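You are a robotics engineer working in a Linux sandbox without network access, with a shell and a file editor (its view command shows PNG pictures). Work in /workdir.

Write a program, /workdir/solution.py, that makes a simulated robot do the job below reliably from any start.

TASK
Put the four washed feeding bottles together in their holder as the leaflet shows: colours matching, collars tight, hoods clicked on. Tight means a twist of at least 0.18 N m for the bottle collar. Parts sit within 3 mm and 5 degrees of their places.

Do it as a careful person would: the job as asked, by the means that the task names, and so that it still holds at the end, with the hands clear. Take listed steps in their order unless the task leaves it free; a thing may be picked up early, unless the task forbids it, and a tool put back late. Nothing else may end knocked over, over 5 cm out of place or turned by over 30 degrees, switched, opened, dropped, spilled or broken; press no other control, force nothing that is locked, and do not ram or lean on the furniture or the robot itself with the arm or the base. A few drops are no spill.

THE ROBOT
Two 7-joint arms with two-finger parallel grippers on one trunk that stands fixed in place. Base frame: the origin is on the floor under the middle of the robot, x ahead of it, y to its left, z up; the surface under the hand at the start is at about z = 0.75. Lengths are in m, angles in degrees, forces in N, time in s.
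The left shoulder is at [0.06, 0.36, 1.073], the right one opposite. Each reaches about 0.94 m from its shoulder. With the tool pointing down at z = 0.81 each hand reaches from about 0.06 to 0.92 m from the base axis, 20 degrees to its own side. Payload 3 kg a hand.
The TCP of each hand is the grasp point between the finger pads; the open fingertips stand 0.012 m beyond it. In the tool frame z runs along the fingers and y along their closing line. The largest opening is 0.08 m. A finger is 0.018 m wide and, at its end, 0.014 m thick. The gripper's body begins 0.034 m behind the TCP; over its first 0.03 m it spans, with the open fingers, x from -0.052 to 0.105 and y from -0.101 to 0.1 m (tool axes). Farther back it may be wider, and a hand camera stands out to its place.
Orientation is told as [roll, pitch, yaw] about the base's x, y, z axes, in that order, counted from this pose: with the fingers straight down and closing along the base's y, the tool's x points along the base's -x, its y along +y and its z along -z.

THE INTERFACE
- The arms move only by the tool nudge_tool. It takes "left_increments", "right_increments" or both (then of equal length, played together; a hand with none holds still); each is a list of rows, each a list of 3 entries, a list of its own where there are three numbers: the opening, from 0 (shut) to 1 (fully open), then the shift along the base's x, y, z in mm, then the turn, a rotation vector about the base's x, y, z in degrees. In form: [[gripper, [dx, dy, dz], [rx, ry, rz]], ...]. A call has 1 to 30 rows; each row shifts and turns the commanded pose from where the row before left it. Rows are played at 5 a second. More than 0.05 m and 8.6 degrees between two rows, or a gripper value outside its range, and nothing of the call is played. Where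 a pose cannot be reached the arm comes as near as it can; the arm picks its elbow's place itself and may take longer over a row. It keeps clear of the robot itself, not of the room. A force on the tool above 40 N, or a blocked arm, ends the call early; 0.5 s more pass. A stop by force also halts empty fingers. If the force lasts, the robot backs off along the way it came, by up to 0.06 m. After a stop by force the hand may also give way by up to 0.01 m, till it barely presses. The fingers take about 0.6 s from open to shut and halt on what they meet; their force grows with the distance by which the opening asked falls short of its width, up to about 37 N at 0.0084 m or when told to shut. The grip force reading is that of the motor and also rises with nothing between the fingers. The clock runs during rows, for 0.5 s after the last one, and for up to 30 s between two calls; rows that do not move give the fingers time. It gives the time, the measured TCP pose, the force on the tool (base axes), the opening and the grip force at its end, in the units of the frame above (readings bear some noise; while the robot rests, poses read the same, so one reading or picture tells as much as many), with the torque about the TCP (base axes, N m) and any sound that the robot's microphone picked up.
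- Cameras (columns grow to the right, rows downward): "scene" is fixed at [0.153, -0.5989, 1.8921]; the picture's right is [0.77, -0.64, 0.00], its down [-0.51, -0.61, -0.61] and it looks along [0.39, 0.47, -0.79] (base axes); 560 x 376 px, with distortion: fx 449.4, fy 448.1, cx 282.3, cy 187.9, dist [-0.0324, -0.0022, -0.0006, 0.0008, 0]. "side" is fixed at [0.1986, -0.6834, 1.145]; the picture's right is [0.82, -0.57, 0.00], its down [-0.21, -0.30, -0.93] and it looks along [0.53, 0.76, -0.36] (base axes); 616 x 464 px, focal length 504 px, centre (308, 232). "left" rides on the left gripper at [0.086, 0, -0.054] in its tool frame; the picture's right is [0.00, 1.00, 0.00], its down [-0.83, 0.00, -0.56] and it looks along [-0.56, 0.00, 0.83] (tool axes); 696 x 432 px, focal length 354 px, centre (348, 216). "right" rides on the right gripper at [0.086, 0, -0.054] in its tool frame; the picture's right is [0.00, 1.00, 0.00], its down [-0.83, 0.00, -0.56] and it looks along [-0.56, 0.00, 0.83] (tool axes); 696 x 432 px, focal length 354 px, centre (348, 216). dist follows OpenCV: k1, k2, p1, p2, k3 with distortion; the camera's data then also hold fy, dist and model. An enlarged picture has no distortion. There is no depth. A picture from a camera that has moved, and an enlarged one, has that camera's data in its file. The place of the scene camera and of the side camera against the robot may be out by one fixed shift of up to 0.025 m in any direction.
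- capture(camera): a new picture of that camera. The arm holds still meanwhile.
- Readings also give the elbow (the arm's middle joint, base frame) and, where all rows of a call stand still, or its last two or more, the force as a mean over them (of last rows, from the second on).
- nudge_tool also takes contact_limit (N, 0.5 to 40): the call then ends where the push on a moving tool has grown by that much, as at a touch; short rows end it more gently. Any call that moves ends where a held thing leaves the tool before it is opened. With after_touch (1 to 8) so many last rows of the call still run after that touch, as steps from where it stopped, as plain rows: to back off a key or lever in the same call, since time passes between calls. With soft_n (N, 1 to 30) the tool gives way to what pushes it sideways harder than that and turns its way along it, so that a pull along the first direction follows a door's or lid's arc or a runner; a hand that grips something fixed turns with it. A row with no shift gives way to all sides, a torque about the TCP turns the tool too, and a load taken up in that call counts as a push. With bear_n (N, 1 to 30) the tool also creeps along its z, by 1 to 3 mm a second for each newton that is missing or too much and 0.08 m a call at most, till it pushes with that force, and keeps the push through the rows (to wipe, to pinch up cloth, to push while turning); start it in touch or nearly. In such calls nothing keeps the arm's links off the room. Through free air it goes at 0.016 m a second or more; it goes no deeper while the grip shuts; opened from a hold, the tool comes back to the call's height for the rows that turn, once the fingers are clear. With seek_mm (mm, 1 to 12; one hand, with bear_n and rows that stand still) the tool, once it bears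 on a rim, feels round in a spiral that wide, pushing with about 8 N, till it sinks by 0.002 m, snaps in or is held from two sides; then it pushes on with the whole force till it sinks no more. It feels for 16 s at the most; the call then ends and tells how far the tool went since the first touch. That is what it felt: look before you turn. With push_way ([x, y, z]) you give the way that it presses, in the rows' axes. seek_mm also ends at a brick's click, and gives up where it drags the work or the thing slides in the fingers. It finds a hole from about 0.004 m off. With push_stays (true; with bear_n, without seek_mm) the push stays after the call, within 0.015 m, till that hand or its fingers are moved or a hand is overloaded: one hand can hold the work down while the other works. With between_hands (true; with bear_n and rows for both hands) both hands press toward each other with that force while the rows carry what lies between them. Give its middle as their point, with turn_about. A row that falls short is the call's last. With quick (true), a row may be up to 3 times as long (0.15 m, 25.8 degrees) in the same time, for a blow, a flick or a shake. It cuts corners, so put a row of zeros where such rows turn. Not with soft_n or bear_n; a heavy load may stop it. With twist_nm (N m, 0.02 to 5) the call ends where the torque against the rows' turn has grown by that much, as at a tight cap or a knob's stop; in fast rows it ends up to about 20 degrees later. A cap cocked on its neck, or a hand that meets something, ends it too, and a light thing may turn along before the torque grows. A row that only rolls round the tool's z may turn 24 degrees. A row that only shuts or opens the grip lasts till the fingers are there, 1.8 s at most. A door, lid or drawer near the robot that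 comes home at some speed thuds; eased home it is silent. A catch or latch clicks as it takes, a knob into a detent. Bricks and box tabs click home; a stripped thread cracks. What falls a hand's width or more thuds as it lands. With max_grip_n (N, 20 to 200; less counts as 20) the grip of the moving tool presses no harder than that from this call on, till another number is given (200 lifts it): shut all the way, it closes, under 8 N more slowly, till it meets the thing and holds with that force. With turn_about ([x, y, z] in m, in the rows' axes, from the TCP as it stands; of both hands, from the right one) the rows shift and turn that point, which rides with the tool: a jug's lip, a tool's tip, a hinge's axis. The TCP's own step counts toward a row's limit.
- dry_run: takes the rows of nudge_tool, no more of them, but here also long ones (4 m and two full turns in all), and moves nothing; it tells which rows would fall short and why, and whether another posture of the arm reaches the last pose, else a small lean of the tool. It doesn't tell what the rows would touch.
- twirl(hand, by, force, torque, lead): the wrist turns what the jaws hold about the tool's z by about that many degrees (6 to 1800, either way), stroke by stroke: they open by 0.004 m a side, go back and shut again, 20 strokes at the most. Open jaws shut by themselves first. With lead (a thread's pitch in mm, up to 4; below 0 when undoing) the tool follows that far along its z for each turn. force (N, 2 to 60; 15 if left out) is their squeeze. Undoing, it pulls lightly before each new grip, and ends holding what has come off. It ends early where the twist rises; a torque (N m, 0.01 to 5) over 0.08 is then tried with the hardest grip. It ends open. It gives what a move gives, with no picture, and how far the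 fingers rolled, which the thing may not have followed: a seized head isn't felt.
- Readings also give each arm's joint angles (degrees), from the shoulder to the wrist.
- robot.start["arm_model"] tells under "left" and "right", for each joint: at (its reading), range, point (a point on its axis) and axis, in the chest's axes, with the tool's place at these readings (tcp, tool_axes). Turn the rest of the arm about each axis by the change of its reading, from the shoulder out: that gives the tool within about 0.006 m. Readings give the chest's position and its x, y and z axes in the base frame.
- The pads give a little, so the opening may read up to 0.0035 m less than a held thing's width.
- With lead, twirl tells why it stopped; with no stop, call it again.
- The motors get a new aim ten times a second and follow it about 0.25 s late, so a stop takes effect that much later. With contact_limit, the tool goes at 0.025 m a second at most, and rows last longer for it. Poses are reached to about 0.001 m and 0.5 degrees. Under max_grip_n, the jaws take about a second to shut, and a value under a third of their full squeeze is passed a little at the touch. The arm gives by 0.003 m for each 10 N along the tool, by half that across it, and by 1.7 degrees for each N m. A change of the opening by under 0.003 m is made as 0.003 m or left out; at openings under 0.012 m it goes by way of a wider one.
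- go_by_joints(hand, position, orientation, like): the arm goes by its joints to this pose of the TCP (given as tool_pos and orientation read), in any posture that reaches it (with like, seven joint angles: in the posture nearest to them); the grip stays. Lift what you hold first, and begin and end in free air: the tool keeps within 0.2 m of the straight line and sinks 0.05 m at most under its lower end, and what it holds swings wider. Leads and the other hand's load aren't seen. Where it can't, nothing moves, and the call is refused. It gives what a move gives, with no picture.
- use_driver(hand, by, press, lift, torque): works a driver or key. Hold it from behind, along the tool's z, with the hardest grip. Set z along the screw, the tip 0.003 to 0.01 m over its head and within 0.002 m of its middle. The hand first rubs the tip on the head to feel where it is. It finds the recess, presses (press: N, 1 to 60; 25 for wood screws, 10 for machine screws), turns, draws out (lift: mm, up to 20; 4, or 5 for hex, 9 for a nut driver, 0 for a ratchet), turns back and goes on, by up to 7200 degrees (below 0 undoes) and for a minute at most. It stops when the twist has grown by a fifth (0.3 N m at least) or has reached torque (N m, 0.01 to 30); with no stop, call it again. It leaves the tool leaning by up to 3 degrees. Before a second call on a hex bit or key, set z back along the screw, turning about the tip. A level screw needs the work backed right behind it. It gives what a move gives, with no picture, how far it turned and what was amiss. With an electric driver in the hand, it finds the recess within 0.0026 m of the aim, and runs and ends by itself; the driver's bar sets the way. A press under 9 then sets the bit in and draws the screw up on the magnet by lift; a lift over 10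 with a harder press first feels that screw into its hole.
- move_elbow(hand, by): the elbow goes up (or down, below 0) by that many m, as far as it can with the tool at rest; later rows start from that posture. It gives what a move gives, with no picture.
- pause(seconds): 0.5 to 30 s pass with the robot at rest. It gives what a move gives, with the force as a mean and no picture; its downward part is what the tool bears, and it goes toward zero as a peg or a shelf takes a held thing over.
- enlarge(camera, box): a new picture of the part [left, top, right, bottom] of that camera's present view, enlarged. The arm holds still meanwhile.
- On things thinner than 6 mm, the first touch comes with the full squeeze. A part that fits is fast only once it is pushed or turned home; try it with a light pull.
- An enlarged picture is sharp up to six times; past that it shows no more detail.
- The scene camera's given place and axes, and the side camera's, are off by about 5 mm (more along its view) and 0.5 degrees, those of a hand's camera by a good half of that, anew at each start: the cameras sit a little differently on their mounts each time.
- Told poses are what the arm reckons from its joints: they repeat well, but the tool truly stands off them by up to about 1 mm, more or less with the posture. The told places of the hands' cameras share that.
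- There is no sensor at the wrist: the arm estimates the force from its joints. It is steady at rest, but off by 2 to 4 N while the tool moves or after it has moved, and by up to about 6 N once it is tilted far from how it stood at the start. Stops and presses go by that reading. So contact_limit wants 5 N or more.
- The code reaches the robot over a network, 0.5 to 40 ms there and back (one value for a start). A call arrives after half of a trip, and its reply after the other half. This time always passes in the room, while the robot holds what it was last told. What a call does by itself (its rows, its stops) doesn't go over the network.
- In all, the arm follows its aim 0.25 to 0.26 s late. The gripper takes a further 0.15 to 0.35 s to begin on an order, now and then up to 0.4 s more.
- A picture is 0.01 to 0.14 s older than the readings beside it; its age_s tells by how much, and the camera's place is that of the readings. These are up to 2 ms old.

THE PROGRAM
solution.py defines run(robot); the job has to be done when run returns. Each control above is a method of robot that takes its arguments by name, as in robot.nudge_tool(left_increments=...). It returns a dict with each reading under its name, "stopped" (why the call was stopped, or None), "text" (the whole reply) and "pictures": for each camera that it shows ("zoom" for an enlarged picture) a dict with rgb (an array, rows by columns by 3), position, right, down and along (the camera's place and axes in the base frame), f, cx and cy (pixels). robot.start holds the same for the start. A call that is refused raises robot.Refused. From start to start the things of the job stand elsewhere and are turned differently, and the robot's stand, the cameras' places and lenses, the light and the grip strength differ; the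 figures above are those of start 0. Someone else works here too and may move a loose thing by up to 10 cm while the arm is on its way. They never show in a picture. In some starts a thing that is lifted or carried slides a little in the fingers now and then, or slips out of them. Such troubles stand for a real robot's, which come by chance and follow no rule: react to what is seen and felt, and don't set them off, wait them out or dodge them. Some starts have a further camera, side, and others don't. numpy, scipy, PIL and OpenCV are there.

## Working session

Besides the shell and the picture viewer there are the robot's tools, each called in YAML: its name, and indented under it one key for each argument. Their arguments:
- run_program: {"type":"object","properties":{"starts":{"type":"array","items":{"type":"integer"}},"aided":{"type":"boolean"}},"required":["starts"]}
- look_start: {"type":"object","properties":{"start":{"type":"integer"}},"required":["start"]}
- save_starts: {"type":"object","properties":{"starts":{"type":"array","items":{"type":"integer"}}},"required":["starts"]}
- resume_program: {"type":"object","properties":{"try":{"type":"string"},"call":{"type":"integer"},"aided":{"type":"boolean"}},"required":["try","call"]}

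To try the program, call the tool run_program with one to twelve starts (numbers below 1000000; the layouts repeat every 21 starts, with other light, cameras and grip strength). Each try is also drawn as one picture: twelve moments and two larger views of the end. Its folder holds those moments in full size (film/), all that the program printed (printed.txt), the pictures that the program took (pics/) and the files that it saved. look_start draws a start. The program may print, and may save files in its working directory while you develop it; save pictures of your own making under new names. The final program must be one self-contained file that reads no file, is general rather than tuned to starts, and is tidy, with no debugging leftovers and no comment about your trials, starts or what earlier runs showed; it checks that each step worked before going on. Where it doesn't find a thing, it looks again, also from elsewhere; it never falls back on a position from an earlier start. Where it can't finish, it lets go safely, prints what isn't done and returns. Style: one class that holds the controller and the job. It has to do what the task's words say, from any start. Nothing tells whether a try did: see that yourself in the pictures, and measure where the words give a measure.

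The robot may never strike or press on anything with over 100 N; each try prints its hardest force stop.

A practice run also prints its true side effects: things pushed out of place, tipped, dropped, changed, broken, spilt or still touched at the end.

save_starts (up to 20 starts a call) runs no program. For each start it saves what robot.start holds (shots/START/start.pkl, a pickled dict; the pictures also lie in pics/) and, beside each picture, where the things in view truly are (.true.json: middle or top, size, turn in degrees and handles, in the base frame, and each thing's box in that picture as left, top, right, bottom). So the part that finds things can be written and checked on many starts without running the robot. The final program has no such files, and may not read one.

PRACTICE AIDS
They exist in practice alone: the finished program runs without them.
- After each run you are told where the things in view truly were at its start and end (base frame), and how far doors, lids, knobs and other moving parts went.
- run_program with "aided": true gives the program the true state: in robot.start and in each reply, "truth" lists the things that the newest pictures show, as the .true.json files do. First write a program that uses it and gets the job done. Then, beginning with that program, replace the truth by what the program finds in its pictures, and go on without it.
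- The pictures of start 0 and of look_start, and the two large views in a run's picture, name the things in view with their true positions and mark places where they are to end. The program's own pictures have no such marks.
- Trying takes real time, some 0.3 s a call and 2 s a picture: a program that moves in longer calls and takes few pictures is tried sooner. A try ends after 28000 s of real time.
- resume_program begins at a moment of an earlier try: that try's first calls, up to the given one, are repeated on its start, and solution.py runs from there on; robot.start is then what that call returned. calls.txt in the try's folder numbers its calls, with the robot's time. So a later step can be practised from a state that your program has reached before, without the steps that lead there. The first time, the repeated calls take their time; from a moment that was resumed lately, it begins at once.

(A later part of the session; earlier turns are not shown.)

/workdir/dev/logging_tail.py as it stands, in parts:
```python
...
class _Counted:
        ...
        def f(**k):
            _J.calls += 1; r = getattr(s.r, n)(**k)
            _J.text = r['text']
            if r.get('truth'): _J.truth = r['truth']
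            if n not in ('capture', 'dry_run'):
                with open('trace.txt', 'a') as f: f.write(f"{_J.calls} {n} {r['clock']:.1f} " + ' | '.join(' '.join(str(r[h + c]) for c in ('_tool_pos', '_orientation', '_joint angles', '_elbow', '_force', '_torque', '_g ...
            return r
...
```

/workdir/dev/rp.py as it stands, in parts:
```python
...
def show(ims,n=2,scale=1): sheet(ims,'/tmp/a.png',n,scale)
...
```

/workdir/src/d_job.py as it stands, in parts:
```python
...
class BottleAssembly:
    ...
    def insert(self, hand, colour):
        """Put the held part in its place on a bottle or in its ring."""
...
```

```bash
cd /workdir; cut -c1-230 runs/037_start324/log.txt | grep -v "posture\|held d\|weak: \[\]\| stack " | awk 'NR<12 || NR>36' | head -70
```

```text
[39 t52] SURVEY [ 0.7294 -0.0208  0.76  ] 4 blocks; wanted [] cpu 34 [array([-2.4,  3.5,  4.5]), array([ 0.4, -0.3, -0.9])]
[39 t52]  take left ring/blue [732.4  18.2 760. ] t0 q0.54 slant 0 w0.0586
[50 t103]    down [-0.3  0.   0.3] F [0.9, -2.0, 0.8] tilt 0
[54 t110]    seen ring/blue [731.7  17.6 760.6] t0 q0.59 moved [-0.7 -0.6  0.6]  tool [-0.1, 0.1, 30.1] w 0.0799 0.1
Setback: the left hand missed the blue ring
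[91 t162] SURVEY [ 0.7796 -0.0301  0.76  ] 4 blocks; wanted [] cpu 31 [array([-2.8,  3.8,  5.1]), array([ 0.5, -0.3, -0.9])]
[91 t162]  take left ring/blue [782.7   8.9 760. ] t0 q0.53 slant -15 w0.0586
[100 t205]    down [-0.2 -0.5 -0.1] F [-1.6, -2.4, 0.0] tilt 15
[101 t207]    seen ring/blue [781.2   8.9 760.3] t0 q0.57 moved [-1.5  0.   0.3]  tool [-0.1, -14.9, -74.9] w 0.0588 33.2
[107 t215] ROOM [-23.  -10.1  -0. ] [2.0, 2.1, 1.8, 1.9]
[107 t215] STEP bottle wall 462 cpu 77
[224 t389]    down [-0.1  0.  -0.7] F [-0.6, -2.7, 0.8] tilt 1
[225 t391]    seen tube/white [652.  197.9 766.2] t1 q0.63 moved [-0.8  0.5  0.2]  ERR [-1.6 -0.1  0.2] tilt 1 tool [-0.1, -0.9, -165.1] w 0.013 33.5
[236 t406]    down [-0.  -0.6  0.3] F [-1.7, -1.5, 2.0] tilt 0
[241 t412]    seated tube/white [758.9  77.5 806.9] t0 q0.55 off [ 0.3 -0.   0.9]  ERR [-0.9  0.7  0.9] tilt 0
[241 t412] STEP tube wall 825 cpu 103
[241 t412]  take left tube/white [545.  357.4 773.9] t99 q0.68 slant -90 w0.008
[252 t460]    down [ 0.2 -0.1  1. ] F [-0.6, -2.2, 0.1] tilt 10
[253 t462]    seen tube/white [544.4 356.9 775. ] t100 q0.30 moved [-0.9 -0.4 -0. ]  tool [-0.4, 10.1, -76.2] w 0.0065 33.0
[256 t464]  set down tube/white [546.5 -60.6 753.9] t78 q0.00
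[263 t473]    stop stopped in row 7 (left hand): the force on the tool changed by as much as was asked None [0.5409, -0.0956, 0.7765] F [-1.7, -2.5, 0.2] w 0.0067
[264 t474]    down [-0.4  0.5  2.2] F [-2.1, -2.4, 2.1] tilt 12
[267 t480] STEP tube wall 942 cpu 135
[267 t480]  take right tube/white [546.5 -60.6 753.9] t78 q0.00 slant 45 w0.015
[275 t497]    seen tube/white [547.3 -55.4 759.9] t86 q0.16 moved [1.1 4.3 0.1]  ERR [ -3.3 -20.8   0.6] tilt 78 tool [4.6, -32.9, 76.6] w 0.0799 0.0
[275 t497] FAILED
Setback: the white tube is not where it was
[312 t549] SURVEY [ 0.7584 -0.0409  0.76  ] 4 blocks; wanted [] cpu 26 [array([-2.3,  3.5,  5.2]), array([ 0.5, -0.4, -0.8])]
[312 t549] STEP tube wall 1066 cpu 166
[312 t549]  take left tube/white [ 536.8 -114.3  753.2] t78 q0.67 slant 45 w0.015
[325 t602]    down [ 0.2 -0.1  0.3] F [-0.6, -4.3, 1.2] tilt 33
[326 t604]    seen tube/white [ 535.5 -112.7  753.3] t78 q0.50 moved [-1.3  1.6  0.2]  ERR [-0.5  1.8 -0.3] tilt 78 tool [-4.7, -33.2, -96.4] w 0.013 33.2
[339 t622]    down [0.1 0.  0.4] F [-0.6, -1.3, 2.5] tilt 48
[344 t628]    seated tube/white [756.9  -1.1 806.8] t1 q0.67 off [ 0.2 -0.   0.8]  ERR [-2.1  0.3  0.8] tilt 0
[344 t628] STEP tube wall 1170 cpu 172
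[344 t628]  take left tube/white [721.8 251.7 761.8] t77 q0.61 slant 90 w0.008
[354 t671]    down [ 0.2 -0.1 -0.7] F [-1.6, -2.2, 0.5] tilt 13
[355 t673]    seen tube/white [722.4 252.9 761.8] t78 q0.81 moved [ 0.6  1.3 -0.1]  ERR [-11.2  -1.    0.7] tilt 79 tool [-2.1, 12.7, 104.5] w 0.0065 32.5
[358 t675]  set down tube/white [641.5 -70.9 753.9] t78 q0.00
[358 t675] FAILED
Setback: the left hand has no room at the white tube
[358 t675]  set down tube/white [571.4   6.3 753.9] t78 q0.00
[365 t688]    down [-0.1  0.3  0.1] F [-0.3, -1.7, 0.6] tilt 13
[404 t743] SURVEY [ 0.7584 -0.0408  0.76  ] 4 blocks; wanted [] cpu 25 [array([-2.6,  3.7,  5.1]), array([ 0.4, -0.4, -0.9])]
[404 t743] STEP tube wall 1364 cpu 225
[404 t743]  take left tube/white [571.3   5.  755. ] t79 q0.56 slant 60 w0.015
[415 t792]    down [-0.1 -0.6  0.6] F [-1.2, -2.1, 0.0] tilt 18
[416 t793]    seen tube/white [569.3   6.6 754.3] t78 q0.60 moved [-2.   1.4 -0.1]  ERR [-3.1  0.8  0.6] tilt 78 tool [-0.2, -18.1, -33.8] w 0.0137 32.6
[429 t813]    down [ 0.   0.6 -0.2] F [-1.2, -1.2, 0.9] tilt 62
[434 t818]    seated tube/white [755.6 -79.2 806.3] t1 q0.64 off [ 0.5 -0.6  0.3]  ERR [-3.4  0.2  0.3] tilt 0
[434 t818] STEP tube wall 1446 cpu 230
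[434 t818] FAILED
Setback: the white tube is out of reach
[470 t872] SURVEY [ 0.7586 -0.0407  0.76  ] 4 blocks; wanted [] cpu 24 [array([-2.5,  3.6,  5.3]), array([ 0.5, -0.6, -1.1])]
[470 t872] STEP tube wall 1543 cpu 257
[470 t872] FAILED
Setback: the white tube is out of reach
[506 t948] SURVEY [ 0.7586 -0.0409  0.76  ] 4 blocks; wanted [] cpu 24 [array([-2.5,  3.6,  5.1]), array([ 0.4, -0.4, -1. ])]
[506 t948] STEP tube wall 1669 cpu 283
[506 t948] FAILED
Setback: the white tube is out of reach
[542 t1027] SURVEY [ 0.7584 -0.0409  0.76  ] 4 blocks; wanted [] cpu 34 [array([-2.5,  3.5,  5.1]), array([ 0.4, -0.5, -0.9])]
[542 t1027] STEP tube wall 1819 cpu 319
[542 t1027] FAILED
Setback: the white tube is out of reach
[578 t1109] SURVEY [ 0.7588 -0.0408  0.76  ] 4 blocks; wanted [] cpu 33 [array([-2.6,  3.5,  5.3]), array([ 0.4, -0.4, -0.9])]
[578 t1109] STEP tube wall 1965 cpu 355
[578 t1109] FAILED
Setback: the white tube is out of reach
[614 t1188] SURVEY [ 0.7585 -0.0407  0.76  ] 4 blocks; wanted [] cpu 38 [array([-2.5,  3.5,  5.3]), array([ 0.6, -0.4, -0.7])]
```

```bash
cd /workdir && ls runs/037_start324/v_04[4-7]*; cat > /tmp/t3.py <<'EOF'
import sys; sys.path.insert(0,'/workdir/dev')
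from rp import *
run='037_start324'
F=sorted(glob.glob(f'/workdir/runs/{run}/v_04[3-7]*.jpg'))[-10:]
ims=[cv2.imread(f)[...,::-1] for f in F[:5]+F[-5:]]
show([ims[i] for i in (2,3,4,7,8,9)],2,1)
EOF
./py /tmp/t3.py; grep -n "tube" runs/034_start282/log.txt | cut -c1-180 | grep -v "STEP\|seated" | tail -22
```

```text
runs/037_start324/v_0440.jpg
runs/037_start324/v_0443.jpg
runs/037_start324/v_0446.jpg
runs/037_start324/v_0449.jpg
runs/037_start324/v_0452.jpg
runs/037_start324/v_0458.jpg
runs/037_start324/v_0461.jpg
runs/037_start324/v_0464.jpg
runs/037_start324/v_0467.jpg
runs/037_start324/v_0470.jpg
runs/037_start324/v_0476.jpg
runs/037_start324/v_0479.jpg
50:[161 t262]  take left tube/white [559.8 305.8 761. ] t78 q0.68 slant 45 w0.015
52:[173 t287]    seen tube/white [559.7 306.4 761.2] t78 q0.53 moved [-0.1  0.7  0. ]  ERR [-0.9  0.4 -0.5] tilt 78 tool [-4.8, -32.9, -72.3] w 0.0128 37.3
60:[191 t313]  take left tube/white [655.1 196.  766.1] t0 q0.61 slant 0 w0.015
63:[203 t337]    seen tube/white [655.2 196.2 766.3] t1 q0.68 moved [-0.3  0.1  0.1]  ERR [0.9 0.3 0.3] tilt 0 tool [0.1, -0.2, -0.3] w 0.0128 37.4
71:[219 t358]  take left tube/white [724.6 250.7 762.1] t78 q0.69 slant 90 w0.008
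73:[229 t402]    seen tube/white [724.4 250.4 762. ] t78 q0.78 moved [-0.2 -0.4 -0.1]  ERR [-9.2 -6.7 -0.4] tilt 77 tool [-1.1, 12.8, 104.4] w 0.0064 37.5
75:[232 t404]  set down tube/white [550.3 -71.7 753.9] t78 q0.00
79:[243 t422]  take left tube/white [550.3 -71.7 753.9] t78 q0.00 slant 45 w0.015
81:[262 t447]    seen tube/white [549.8 -72.  754.4] t79 q0.48 moved [-1.7 -0.2 -0.2]  ERR [ 1.7  1.2 -0.8] tilt 79 tool [-13.7, -33.2, -78.5] w 0.0128 36.9
89:[280 t471]  take left tube/white [885.9 222.2 754.6] t79 q0.60 slant -90 w0.008
90:[287 t505]    seen tube/white [885.2 223.  754.5] t79 q0.55 moved [-0.8  0.8 -0.2]  ERR [0.2 0.7 0.4] tilt 78 tool [20.1, -11.3, -58.5] w 0.08 0.0
92:Setback: the left hand has no room at the white tube
97:[324 t557]  take left tube/white [886.1 221.9 754.7] t79 q0.54 slant -90 w0.008
99:[333 t600]    seen tube/white [885.5 222.9 756. ] t81 q0.49 moved [-0.1  0.9 -0.2]  ERR [0.8 0.4 0.6] tilt 78 tool [20.2, -11.4, -59.1] w 0.08 0.2
101:Setback: the left hand has no room at the white tube
105:[369 t655]  take left tube/white [886. 222. 755.] t79 q0.56 slant -90 w0.008
108:[383 t711]    seen tube/white [885.4 223.  754.7] t79 q0.54 moved [-0.7  0.9 -0.2]  ERR [-1.6 -4.4 -0.7] tilt 78 tool [19.8, -10.5, -58.3] w 0.0064 37.4
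110:[386 t713]  set down tube/white [588.9  38.9 753.9] t78 q0.00
115:[396 t729]  take right tube/white [588.9  38.9 753.9] t78 q0.00 slant 60 w0.015
117:[407 t752]    seen tube/white [591.8  43.1 754.1] t78 q0.66 moved [1.9 7.7 0. ]  ERR [-1.5 -0.4  0.5] tilt 78 tool [-3.7, -18.3, 14.3] w 0.0128 36.7
```

View /tmp/a.png

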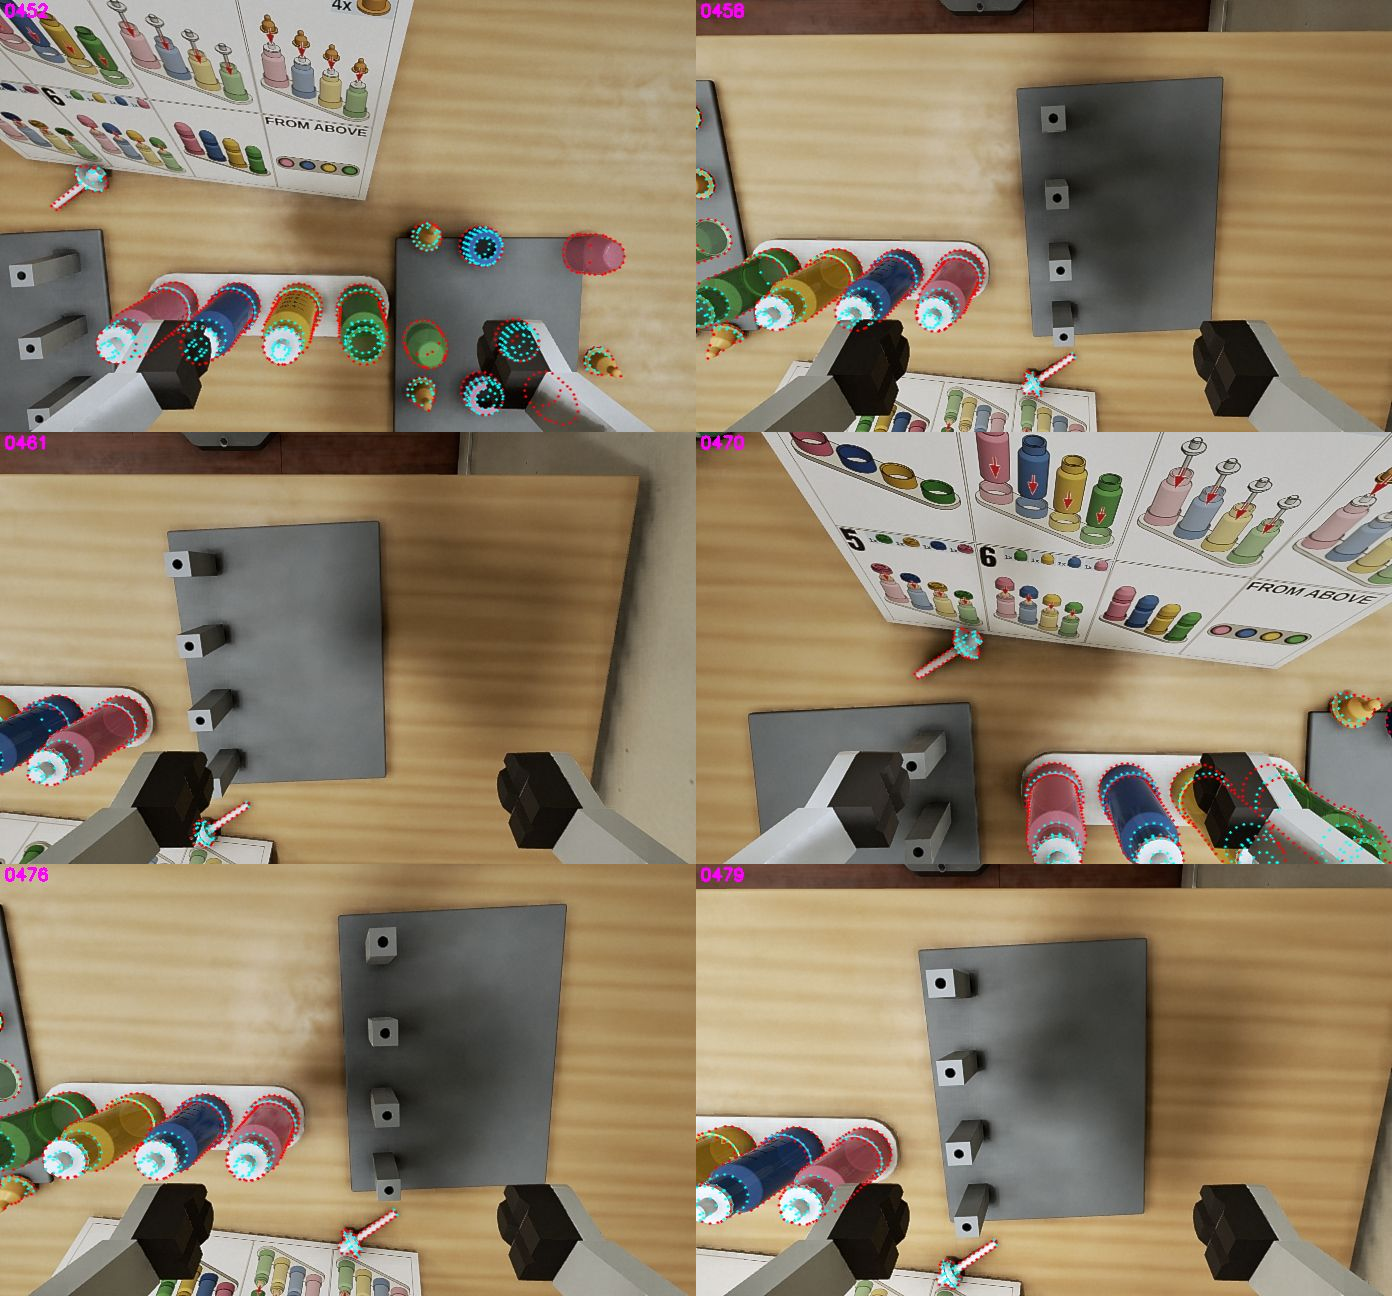

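```bash
cd /workdir && cut -c1-210 runs/037_start328/log.txt | grep -v "posture\|weak: \[\]" | awk -F'[][ ]' '($2<125 || $2>210) && $2<530' | grep -v "bottle/" | head -90
```

```text
[39 t51] SURVEY [ 0.618  -0.0149  0.76  ] 4 blocks; wanted [] cpu 34 [array([-0.6, -0.6, -2.2]), array([ 0.4, -2.6,  4.2])]
[39 t51]  take left ring/blue [622.9  23.9 760. ] t0 q0.50 slant 0 w0.0586
[50 t102]    down [-0.   0.3 -0.6] F [-0.4, -0.1, -0.1] tilt 0
[54 t108]    seen ring/blue [623.3  23.4 760.3] t0 q0.52 moved [ 0.4 -0.6  0.3]  tool [0.2, -0.2, 30.1] w 0.0797 0.0
[91 t160] SURVEY [ 0.6736 -0.0129  0.76  ] 4 blocks; wanted [] cpu 32 [array([-0.6, -0.8, -2.1]), array([ 0.1, -3. ,  4.1])]
[91 t160]  take left ring/blue [678.7  25.9 760. ] t0 q0.51 slant 0 w0.0586
[100 t201]    down [-0.4 -0.4  0.4] F [-0.3, 1.0, 0.0] tilt 0
[101 t203]    seen ring/blue [680.1  26.6 760.2] t0 q0.51 moved [1.5 0.8 0.2]  tool [-0.1, 0.0, -149.9] w 0.0584 27.5
[107 t210] ROOM [  1.3 -10.1   0. ] [2.1, 1.8, 1.9, 1.8]
[107 t210] STEP bottle wall 460 cpu 78
[116 t232]    down [ 0.   0.4 -0.6] F [-0.2, 0.3, 0.5] tilt 0
[120 t236]    held d[-0.4  0.9  0.1] da[-0.2 -0.4  0. ] q0.69 w0.0494 f27.8  ERR [1.4 0.6 0.8] tilt 0
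[211 t366]    stack green [ 676.2 -140.   760. ] d[ 0.5 -0.3 -0. ] off-ring [0. 0.] q [0.45] 
[211 t366] STEP tube wall 749 cpu 96
[211 t366]  take left tube/white [750.2 224.2 751.3] t0 q0.42 slant 0 w0.015
[220 t385]    down [-0.  -0.5  0.6] F [0.2, 1.1, 0.1] tilt 1
[221 t387]    seen tube/white [750.2 224.7 751.4] t1 q0.50 moved [0.5 1.  0.1]  ERR [0.6 1.9 1.4] tilt 0 tool [-0.2, -0.8, -135.0] w 0.0137 27.9
[224 t389]    held d[-0.1  0.6  0.7] da[-0.2  0.3  0. ] q0.41 w0.0137 f27.8  ERR [1.6 1.3 0.4] tilt 0
[229 t394]    held d[-0.3  0.1  0.1] da[-0.1  0.1  0. ] q0.48 w0.0137 f28.3  ERR [1.7 1.1 0.2] tilt 1
[229 t394]    stack blue [673.7  16.  760. ] d[ 1.3 -0.4 -0. ] off-ring [ 0.1 -0.1] q [0.23, 0.52]  ERR [1.7 1.  0. ] tilt 0
[232 t403]    down [ 1.  -0.1  0.8] F [-0.3, 1.5, -0.4] tilt 1
[237 t409]    stack blue [673.2  15.8 760. ] d[-0.5 -0.2  0. ] off-ring [-0.8 -0.2] q [0.39, 0.36]  ERR [1.2 0.8 0. ] tilt 0
[237 t409]    seated tube/white [673.5  15.7 806.8] t1 q0.51 off [ 0.3 -0.1  0.8]  ERR [1.9 1.1 0.8] tilt 0
[237 t409] STEP tube wall 824 cpu 104
[237 t409]  take left tube/white [472.  244.6 761.6] t77 q0.51 slant 60 w0.015
[246 t426]    stop stopped in row 5 (left hand): the force on the tool changed by as much as was asked None [0.5159, 0.1708, 0.8243] F [-1.3, -0.7, 0.7] w 0.027
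[247 t426]    stop stopped in row 2 (left hand): the force on the tool changed by as much as was asked None [0.5158, 0.1712, 0.8243] F [-1.0, 0.2, 1.3] w 0.0271
[247 t426]    down [-0.  -0.4 13.5] F [-1.0, 0.2, 1.3] tilt 28
[250 t431]    seen tube/white [473.8 242.9 762.1] t77 q0.69 moved [ 1.7 -1.9  0.2]  ERR [ 3.1 -1.6  1.1] tilt 78 tool [-24.4, -15.0, 132.6] w 0.08 0.1
[250 t431] FAILED
[289 t488] SURVEY [ 0.6733 -0.0236  0.76  ] 4 blocks; wanted [] cpu 21 [array([-0.6, -0.7, -2.5]), array([ 0.5, -2. ,  4.2])]
[289 t488] STEP tube wall 948 cpu 131
[289 t488]  take right tube/white [473.3 242.8 763.4] t79 q0.36 slant 45 w0.015
[300 t530]    down [-0.6 -0.4  0.6] F [-0.4, 0.3, 0.7] tilt 41
[301 t531]    seen tube/white [471.7 242.3 762.7] t78 q0.76 moved [-1.4 -0.3 -0.1]  ERR [ 1.1 -2.2  1.4] tilt 78 tool [-31.3, -27.2, 142.7] w 0.0136 27.7
[304 t533]    held d[-4.4  0.3 -2.9] da[-0.1 -7.1 -0.1] q0.32 w0.0136 f28.1  ERR [-6.9 -0.8 11.8] tilt 62
[311 t542]    held d[0. 0. 0.] da[0. 0. 0.] q0.24 w0.0136 f27.8  ERR [-12.9   3.4  -1.9] tilt 25
[311 t542]    stack yellow [672.4 -62.3 760. ] d[-1.3  0.3 -0. ] off-ring [0.2 0. ] q [0.0, 0.0]  ERR [-0.6  0.7  0. ] tilt 0
[314 t549]    stop stopped in row 24 (right hand): the force on the tool changed by as much as was asked None [0.6662, -0.0607, 0.9041] F [-1.8, 1.9, 0.7] w 0.0136
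[315 t551]    down [0.  0.4 1.2] F [-1.3, 0.6, 3.5] tilt 52
[320 t557]    stack yellow [673.  -62.8 760. ] d[ 0.6 -0.4 -0. ] off-ring [ 0.7 -0. ] q [0.0, 0.7]  ERR [-1.   0.2 -0. ] tilt 0
[320 t557]    seated tube/white [672.  -62.  806.2] t1 q0.22 off [-1.   0.8  0.2] 
[320 t557] FAILED
[356 t608] SURVEY [ 0.6735 -0.0234  0.76  ] 4 blocks; wanted [] cpu 27 [array([-0.4, -0.7, -2.2]), array([ 0.3, -2.5,  4.4])]
[356 t608] STEP tube wall 1142 cpu 166
[356 t608]  take left tube/white [591.  345.8 763.1] t79 q0.55 slant -75 w0.015
[367 t660]    down [ 0.1 -0.2 -0.2] F [0.5, 0.7, -0.4] tilt 16
[368 t661]    seen tube/white [591.2 346.2 762.7] t78 q0.56 moved [0.3 0.5 0.2]  ERR [0.9 1.4 1.3] tilt 78 tool [15.5, 2.3, -139.7] w 0.013 28.4
[371 t663]    held d[-1.3 -1.   1.1] da[ 0.1  0.7 -0.5] q0.62 w0.013 f28.3  ERR [ 0.5  0.8 -0.8] tilt 78
[378 t671]    held d[0. 0. 0.] da[0. 0. 0.] q0.23 w0.013 f27.4  ERR [ 0.1  0.  -0.8] tilt 0
[378 t671]    stack pink [676.  102.2 760. ] d[ 2.8  8.4 -0. ] off-ring [0.5 0. ] q [0.0, 0.0]  ERR [4.  9.2 0. ] tilt 0
[385 t678]    held d[0. 0. 0.] da[0. 0. 0.] q0.24 w0.013 f28.1  ERR [-0.2 -0.4 -0.7] tilt 0
[385 t678]    stack pink [677.2 102.5 760. ] d[ 1.2  0.3 -0. ] off-ring [0.5 0. ] q [0.0, 0.0]  ERR [5.2 9.5 0. ] tilt 0
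[388 t686]    stop stopped in row 26 (left hand): the force on the tool changed by as much as was asked None [0.6787, 0.1042, 0.893] F [1.3, 2.3, -1.3] w 0.013
[389 t688]    stop stopped in row 3 (left hand): the force on the tool changed by as much as was asked None [0.679, 0.1045, 0.893] F [0.9, 2.6, -1.5] w 0.013
[389 t688]    down [ 0.3 -0.2  5.4] F [0.9, 2.6, -1.5] tilt 76
[394 t693]    stack pink [677.6 102.9 760. ] d[ 0.5  0.4 -0. ] off-ring [0.5 0. ] q [0.0, 0.0]  ERR [5.6 9.9 0. ] tilt 0
[394 t693]    seated tube/white [679.7 104.5 811.1] t0 q0.80 off [2.1 1.6 5.1]  ERR [ 1.8  2.5 -0.9] tilt 0
[394 t693] FAILED
[429 t742] SURVEY [ 0.6731 -0.0234  0.76  ] 4 blocks; wanted [] cpu 30 [array([-0.7, -0.8, -2.5]), array([ 0.1, -2.6,  4.2])]
   weak: ['tube/white [993.  489.3 772.3] t15 q0.39 s0.60', 'tube/white [678.8 101.9 812.3] t1 q0.43 s0.53']
[429 t742] STEP tube wall 1348 cpu 203
[429 t742]  take left tube/white [678.8 101.9 812.3] t1 q0.43 slant 0 w0.015
[438 t784]    down [ 0.   0.8 -0.1] F [-0.5, 0.6, -0.8] tilt 1
[439 t785]    seen tube/white [678.8 102.5 812.5] t1 q0.43 moved [1.  0.6 0.2]  ERR [ 2.3 -0.2  0.5] tilt 1 tool [0.1, -0.8, -165.1] w 0.0138 28.3
[442 t788]    held d[ 0.3  1.2 -0.9] da[-0.9 -0.1  0. ] q0.68 w0.0138 f27.9  ERR [1.7 1.1 0.6] tilt 1
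[447 t792]    held d[-0.9 -0.9  0.1] da[ 0.7 -0.9  0. ] q0.62 w0.0136 f27.9  ERR [3.1 1.4 1.3] tilt 2
[447 t792]    stack yellow [676.8 -62.4 760. ] d[ 2.7 -0.  -0. ] off-ring [1.8 0. ] q [0.17, 0.29]  ERR [ 1.8  0.6 -0. ] tilt 1
[450 t797]    stop stopped in row 6 (left hand): the force on the tool changed by as much as was asked None [0.6769, -0.0624, 0.9532] F [0.6, 0.4, 0.9] w 0.0132
[451 t798]    stop stopped in row 4 (left hand): the force on the tool changed by as much as was asked None [0.677, -0.0625, 0.9516] F [0.3, 0.3, 1.0] w 0.0131
[451 t798]    down [ 0.8  0.  63.4] F [0.3, 0.3, 1.0] tilt 1
[457 t803]    held d[-21.5  -1.7   3.9] da[  1.  -11.6   0.1] q0.39 w0.0131 f28.0  ERR [ 0.7  0.2 -5.9] tilt 19
[457 t803]    stack yellow [674.9 -61.9 760. ] d[-1.9  0.5 -0. ] off-ring [-0.3  0.2] q [0.18, 0.63]  ERR [ 1.9  1.1 -0. ] tilt 0
[462 t808]    held d[-1.9  0.2 -3. ] da[-0.1 -2.9 -0.1] q0.48 w0.0131 f28.1  ERR [ 1.7  1.1 -3.1] tilt 7
[462 t808]    stack yellow [674.6 -61.9 760. ] d[-0.3  0.  -0. ] off-ring [-0.4  0.2] q [0.22, 0.59]  ERR [ 1.6  1.1 -0. ] tilt 0
[465 t816]    down [0.6 0.3 0.3] F [-1.2, -0.5, 0.2] tilt 15
[470 t822]    stack yellow [674.3 -62.1 760. ] d[-0.3 -0.2 -0. ] off-ring [-0.6  0.1] q [0.22, 0.4]  ERR [ 1.3  0.9 -0. ] tilt 0
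[470 t822]    seated tube/white [674.  -62.5 807. ] t1 q0.51 off [-0.3 -0.4  1. ]  ERR [1.7 0.1 1. ] tilt 0
[470 t822] STEP tube wall 1468 cpu 212
[470 t822]  take left tube/white [621.5 268.8 762.1] t78 q0.54 slant 74 w0.008
[480 t869]    down [-0.1 -0.2  0.7] F [-1.1, -0.8, 0.4] tilt 2
[481 t871]    seen tube/white [621.9 267.  762. ] t77 q0.73 moved [ 0.7 -1.8  0.2]  ERR [ 9.5 -2.8  1. ] tilt 79 tool [-0.7, -2.3, 81.6] w 0.0067 28.1
[484 t873]    held d[-0.7 -1.  -2.1] da[-0.3 -2.8 -1. ] q0.68 w0.0067 f28.1  ERR [ 1.8 -1.   1. ] tilt 80
[484 t873]  set down tube/white [491.5 -53.5 753.9] t78 q0.00
[489 t882]    held d[ 0.2  1.4 -0.6] da[ 0.2 -0.3  0.9] q0.66 w0.0067 f27.5  ERR [0.8 1.3 1. ] tilt 79
[491 t885]    down [-0.1 -0.5  0.3] F [-0.2, 0.7, 3.2] tilt 1
[494 t890] STEP tube wall 1614 cpu 244
[494 t890]  take left tube/white [491.5 -53.5 753.9] t78 q0.00 slant 45 w0.015
[505 t907]    down [ 0.1 -0.4  0.7] F [0.0, -0.4, -1.2] tilt 34
[506 t908]    seen tube/white [492.4 -53.  754.4] t79 q0.38 moved [ 0.8  0.7 -0.1]  ERR [ 1.   3.2 -0.7] tilt 79 tool [-0.1, -34.0, -92.2] w 0.0131 28.4
```

```bash
cd /workdir && cat > dev/vs.py <<'EOF'
import sys; sys.path.insert(0,'/workdir/dev')
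from rp import *
run=sys.argv[1]; F={int(f[-8:-4]):f for f in glob.glob(f'/workdir/runs/{run}/v_*.jpg')}
ims=[cv2.imread(F[min(F,key=lambda k:abs(k-int(c)))])[...,::-1] for c in sys.argv[2:]]
show(ims,2,1)
EOF
./py dev/vs.py 037_start328 243 296 304 311 320 378 394 447
```

```text
(no output)
```

View /tmp/a.png

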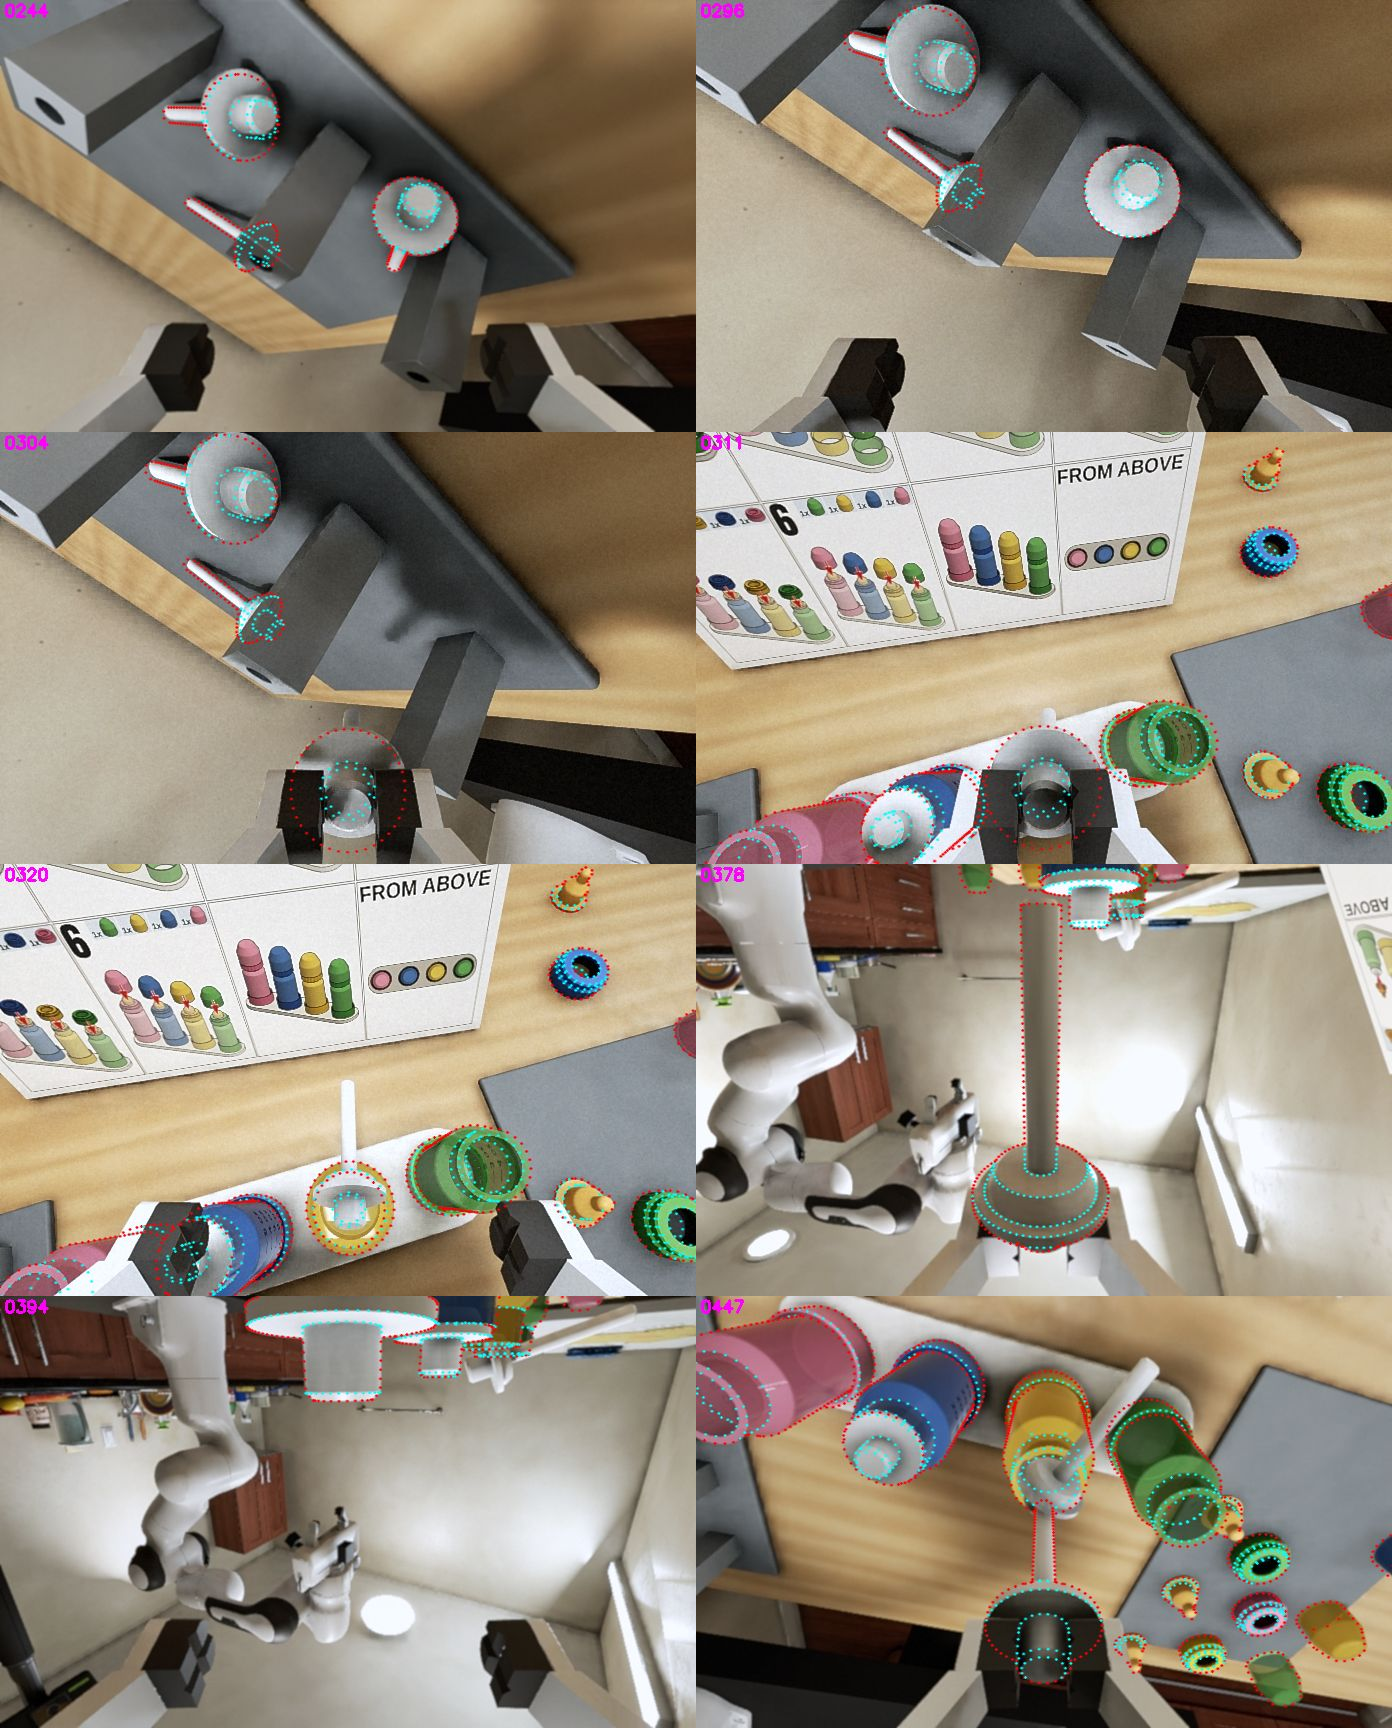

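```bash
cd /workdir && cut -c1-210 runs/037_start335/log.txt | grep -v "posture\|weak: \[\]" | awk -F'[][ ]' '($2<100 || $2>205) && $2<270' | grep -v "bottle/" | head -40; grep -n "thud" runs/037_*/log.txt | cut -c1-200; echo; cut -c1-210 runs/037_start332/log.txt | grep -v "posture\|weak: \[\]" | awk -F'[][ ]' '($2>200) && $2<520' | grep -v "bottle/\| stack \|STEP" | head -60
```

```text
[40 t57] SURVEY [0.7628 0.1209 0.76  ] 4 blocks; wanted [] cpu 31 [array([ 1.5, -2.3,  2.5]), array([ 1.7,  0.4, -2. ])]
   weak: ['hood/green [ 626.9 -325.1  750.8] t3 q0.75 s0.61']
[40 t57]  take left ring/blue [765.1 159.9 760. ] t0 q0.61 slant 0 w0.0586
[47 t100]    seen ring/blue [765.2 159.8 760. ] t2 q0.04 moved [-0.2  0.   0. ]  tool [0.2, -0.2, 30.1] w 0.0801 0.0
[84 t153] SURVEY [0.7039 0.1485 0.76  ] 4 blocks; wanted [] cpu 32 [array([ 1.4, -2.3,  2.6]), array([ 1.8,  0.3, -1.8])]
   weak: ['hood/green [ 626.  -325.   750.5] t4 q0.69 s0.59']
[84 t153]  take left ring/blue [704.5 187.6 760. ] t0 q0.58 slant 0 w0.0586
[93 t196]    down [-0.2  0.2  0.3] F [0.1, 1.7, 0.0] tilt 0
[94 t197]    seen ring/blue [705.9 187.2 760.2] t0 q0.54 moved [ 1.5 -0.3  0.2]  tool [-0.2, -0.4, -150.1] w 0.0583 29.3
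[208 t354]    stack yellow [717.3  89.3 760. ] d[ 0.  -0.2 -0. ] off-ring [0. 0.] q [0.38] 
[208 t354] STEP tube wall 725 cpu 93
[208 t354]  take left tube/white [865.8 427.8 763.7] t79 q0.63 slant 45 w0.015
[219 t377]    down [ 0.4  0.1 -0. ] F [2.2, -1.7, 0.9] tilt 34
[220 t379]    seen tube/white [864.1 431.2 763.8] t79 q0.43 moved [-1.8  3.5 -0.3]  ERR [-0.4  2.9  1.4] tilt 78 tool [0.1, -34.2, -59.7] w 0.013 29.1
[223 t381]    held d[0.6 0.4 1.4] da[-0.1  0.3 -0.1] q0.30 w0.013 f28.6  ERR [-0.1  2.4 -0. ] tilt 78
[225 t383]    stop stopped in row 8 (left hand): the held thing left the tool thud [0.8188, 0.491, 1.054] F [-0.1, -2.0, 0.5] w 0.0
[227 t384]    lost tube/white [ 860.9  418.7 1032.1] t77 q0.20 0.0 20.9
[227 t384] FAILED
[228 t388]    stop  thud, thud [0.3497, 0.3899, 1.1498] F [1.8, 1.4, 0.9] w 0.0799
[263 t434] SURVEY [0.713  0.1264 0.76  ] 4 blocks; wanted [('tube', 'white')] cpu 30 [array([ 1.2, -2.2,  2.6]), array([ 1.9,  0.4, -1.8])]
   weak: ['hood/green [ 626.3 -325.1  750.1] t2 q0.61 s0.59']
[263 t434] STEP tube wall 874 cpu 130
[263 t434]  take left tube/white [652.9 563.4 753.8] t71 q0.69 slant 45 w0.015
   weak: ['hood/green [ 627.4 -325.2  749.8] t2 q0.59 s0.52']
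   weak: ['hood/green [ 626.9 -325.3  751.1] t3 q0.58 s0.46']
   weak: ['hood/green [ 627.8 -324.9  750.3] t3 q0.60 s0.46']
   weak: ['hood/green [ 627.1 -325.1  751. ] t3 q0.63 s0.50']
   weak: ['hood/green [ 627.3 -325.2  750.6] t3 q0.58 s0.50']
   weak: ['hood/green [ 626.8 -325.2  750.7] t3 q0.64 s0.56']
Traceback (most recent call last):
  File "solution.py", line 2024, in run
    try: job.run()
         ~~~~~~~^^
  File "solution.py", line 1846, in run
    self.get_bearings()
    ~~~~~~~~~~~~~~~~~^^
  File "solution.py", line 1923, in get_bearings
    if s.bearings > 9 or time.time() - _J.t0 > 5400: raise KeyboardInterrupt
                                                     ^^^^^^^^^^^^^^^^^^^^^^^
KeyboardInterrupt
runs/037_start335/log.txt:62:[225 t383]    stop stopped in row 8 (left hand): the held thing left the tool thud [0.8188, 0.491, 1.054] F [-0.1, -2.0, 0.5] w 0.0
runs/037_start335/log.txt:66:[228 t388]    stop  thud, thud [0.3497, 0.3899, 1.1498] F [1.8, 1.4, 0.9] w 0.0799

[209 t341]    down [0.4 0.4 0.1] F [1.8, 0.4, 1.7] tilt 37
[210 t342]    stop stopped in row 1 (left hand): the force on the tool passed its limit at 40 N (the readings are from after the stop) None [0.4755, 0.3275, 0.7822] F [-0.5, -2.0, 7.7] w 0.0
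[214 t348]    seen tube/white [546.5 374.7 762.8] t86 q0.62 moved [-1.2 -1.1 -0.2]  ERR [ -5.8   7.5 -15. ] tilt 130 tool [30.2, -21.8, 18.1] w 0.0798 0.0
[214 t348] FAILED
[252 t401] SURVEY [0.6791 0.0873 0.76  ] 4 blocks; wanted [('tube', 'white')] cpu 31 [array([-1.7,  2.3,  6.6]), array([ 0.8, -0.6, -2.9])]
[252 t401]  take left tube/white [601.  315.7 762.7] t79 q0.50 slant -60 w0.015
[264 t450]    down [-0.4 -0.1  0.8] F [1.3, 0.4, 0.2] tilt 32
[265 t451]    seen tube/white [600.4 316.8 762.1] t78 q0.66 moved [-0.8  1.2  0. ]  ERR [-2.1  2.4  0.9] tilt 78 tool [-28.6, 14.4, 9.9] w 0.0134 36.9
[268 t454]    held d[ 2.4  2.5 -3.6] da[-0.5  3.6  0.8] q0.46 w0.0134 f37.3  ERR [-1.8  2.   1.9] tilt 78
[275 t462]    held d[-0.7 -1.1  2.4] da[ 0.2 -1.7 -0.3] q0.33 w0.0134 f37.3  ERR [-1.2  2.8 -0.8] tilt 2
[278 t470]    down [0.2 0.1 0.7] F [0.5, -2.5, 1.3] tilt 61
[283 t476]    seated tube/white [657.5 205.2 805.4] t1 q0.76 off [ 0.3 -2.9 -0.6]  ERR [-2.9  2.7 -0.6] tilt 0
[283 t476] FAILED
[319 t525] SURVEY [0.6792 0.0872 0.76  ] 4 blocks; wanted [('tube', 'white')] cpu 28 [array([-1.2,  2.3,  6.8]), array([ 1.2, -0.7, -3.1])]
[319 t525] FAILED
[355 t604] SURVEY [0.6791 0.0871 0.76  ] 4 blocks; wanted [('tube', 'white')] cpu 32 [array([-1.1,  2.5,  7. ]), array([ 1.4, -0.5, -3. ])]
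[355 t604] FAILED
[391 t685] SURVEY [0.6791 0.0871 0.76  ] 4 blocks; wanted [('tube', 'white')] cpu 30 [array([-1.9,  3.1,  7.1]), array([ 1.1, -0.6, -3. ])]
[391 t685] FAILED
[427 t767] SURVEY [0.679  0.0871 0.76  ] 4 blocks; wanted [] cpu 32 [array([-1.6,  2.8,  6.9]), array([ 1.2, -0.5, -3.3])]
[427 t767]  take left tube/white [560.9 344.4 798.1] t113 q0.30 slant 90 w0.008
[443 t818]    seen tube/white [547.7 343.4 807.7] t129 q0.56 moved [-7.1  1.  -0.2]  ERR [-1.8  2.   0.7] tilt 130 tool [-21.3, -30.5, -6.2] w 0.08 0.1
[443 t818] FAILED
[480 t866] SURVEY [0.6791 0.0871 0.76  ] 4 blocks; wanted [] cpu 26 [array([-1.2,  2.6,  7. ]), array([ 1. , -0.6, -3. ])]
[480 t866]  take left tube/white [548.4 342.1 808.9] t131 q0.51 slant -105 w0.008
[493 t920]    down [-0.  -0.  -0.1] F [0.8, -1.7, 1.3] tilt 29
[494 t922]    seen tube/white [547.9 342.  809.2] t131 q0.62 moved [-0.3 -0.2  0.1]  ERR [-0.7  0.2  1.1] tilt 130 tool [-10.1, 26.4, 177.8] w 0.0065 36.7
[497 t924]    held d[ 0.2 -0.3  1.2] da[-0.1 -1.  -0.2] q0.76 w0.0065 f37.0  ERR [-0.8 -0.1  0.4] tilt 130
[497 t924]  set down tube/white [539.2  57.2 753.9] t78 q0.00
[504 t933]    held d[0.8 0.6 0.5] da[ 0.1 -0.5  0.5] q0.35 w0.0065 f36.7  ERR [0.1 0.7 0.4] tilt 77
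[506 t936]    down [ 0.2 -0.6  0.6] F [0.2, -0.6, 0.3] tilt 26
[509 t942]  take right tube/white [539.2  57.2 753.9] t78 q0.00 slant -30 w0.015
```

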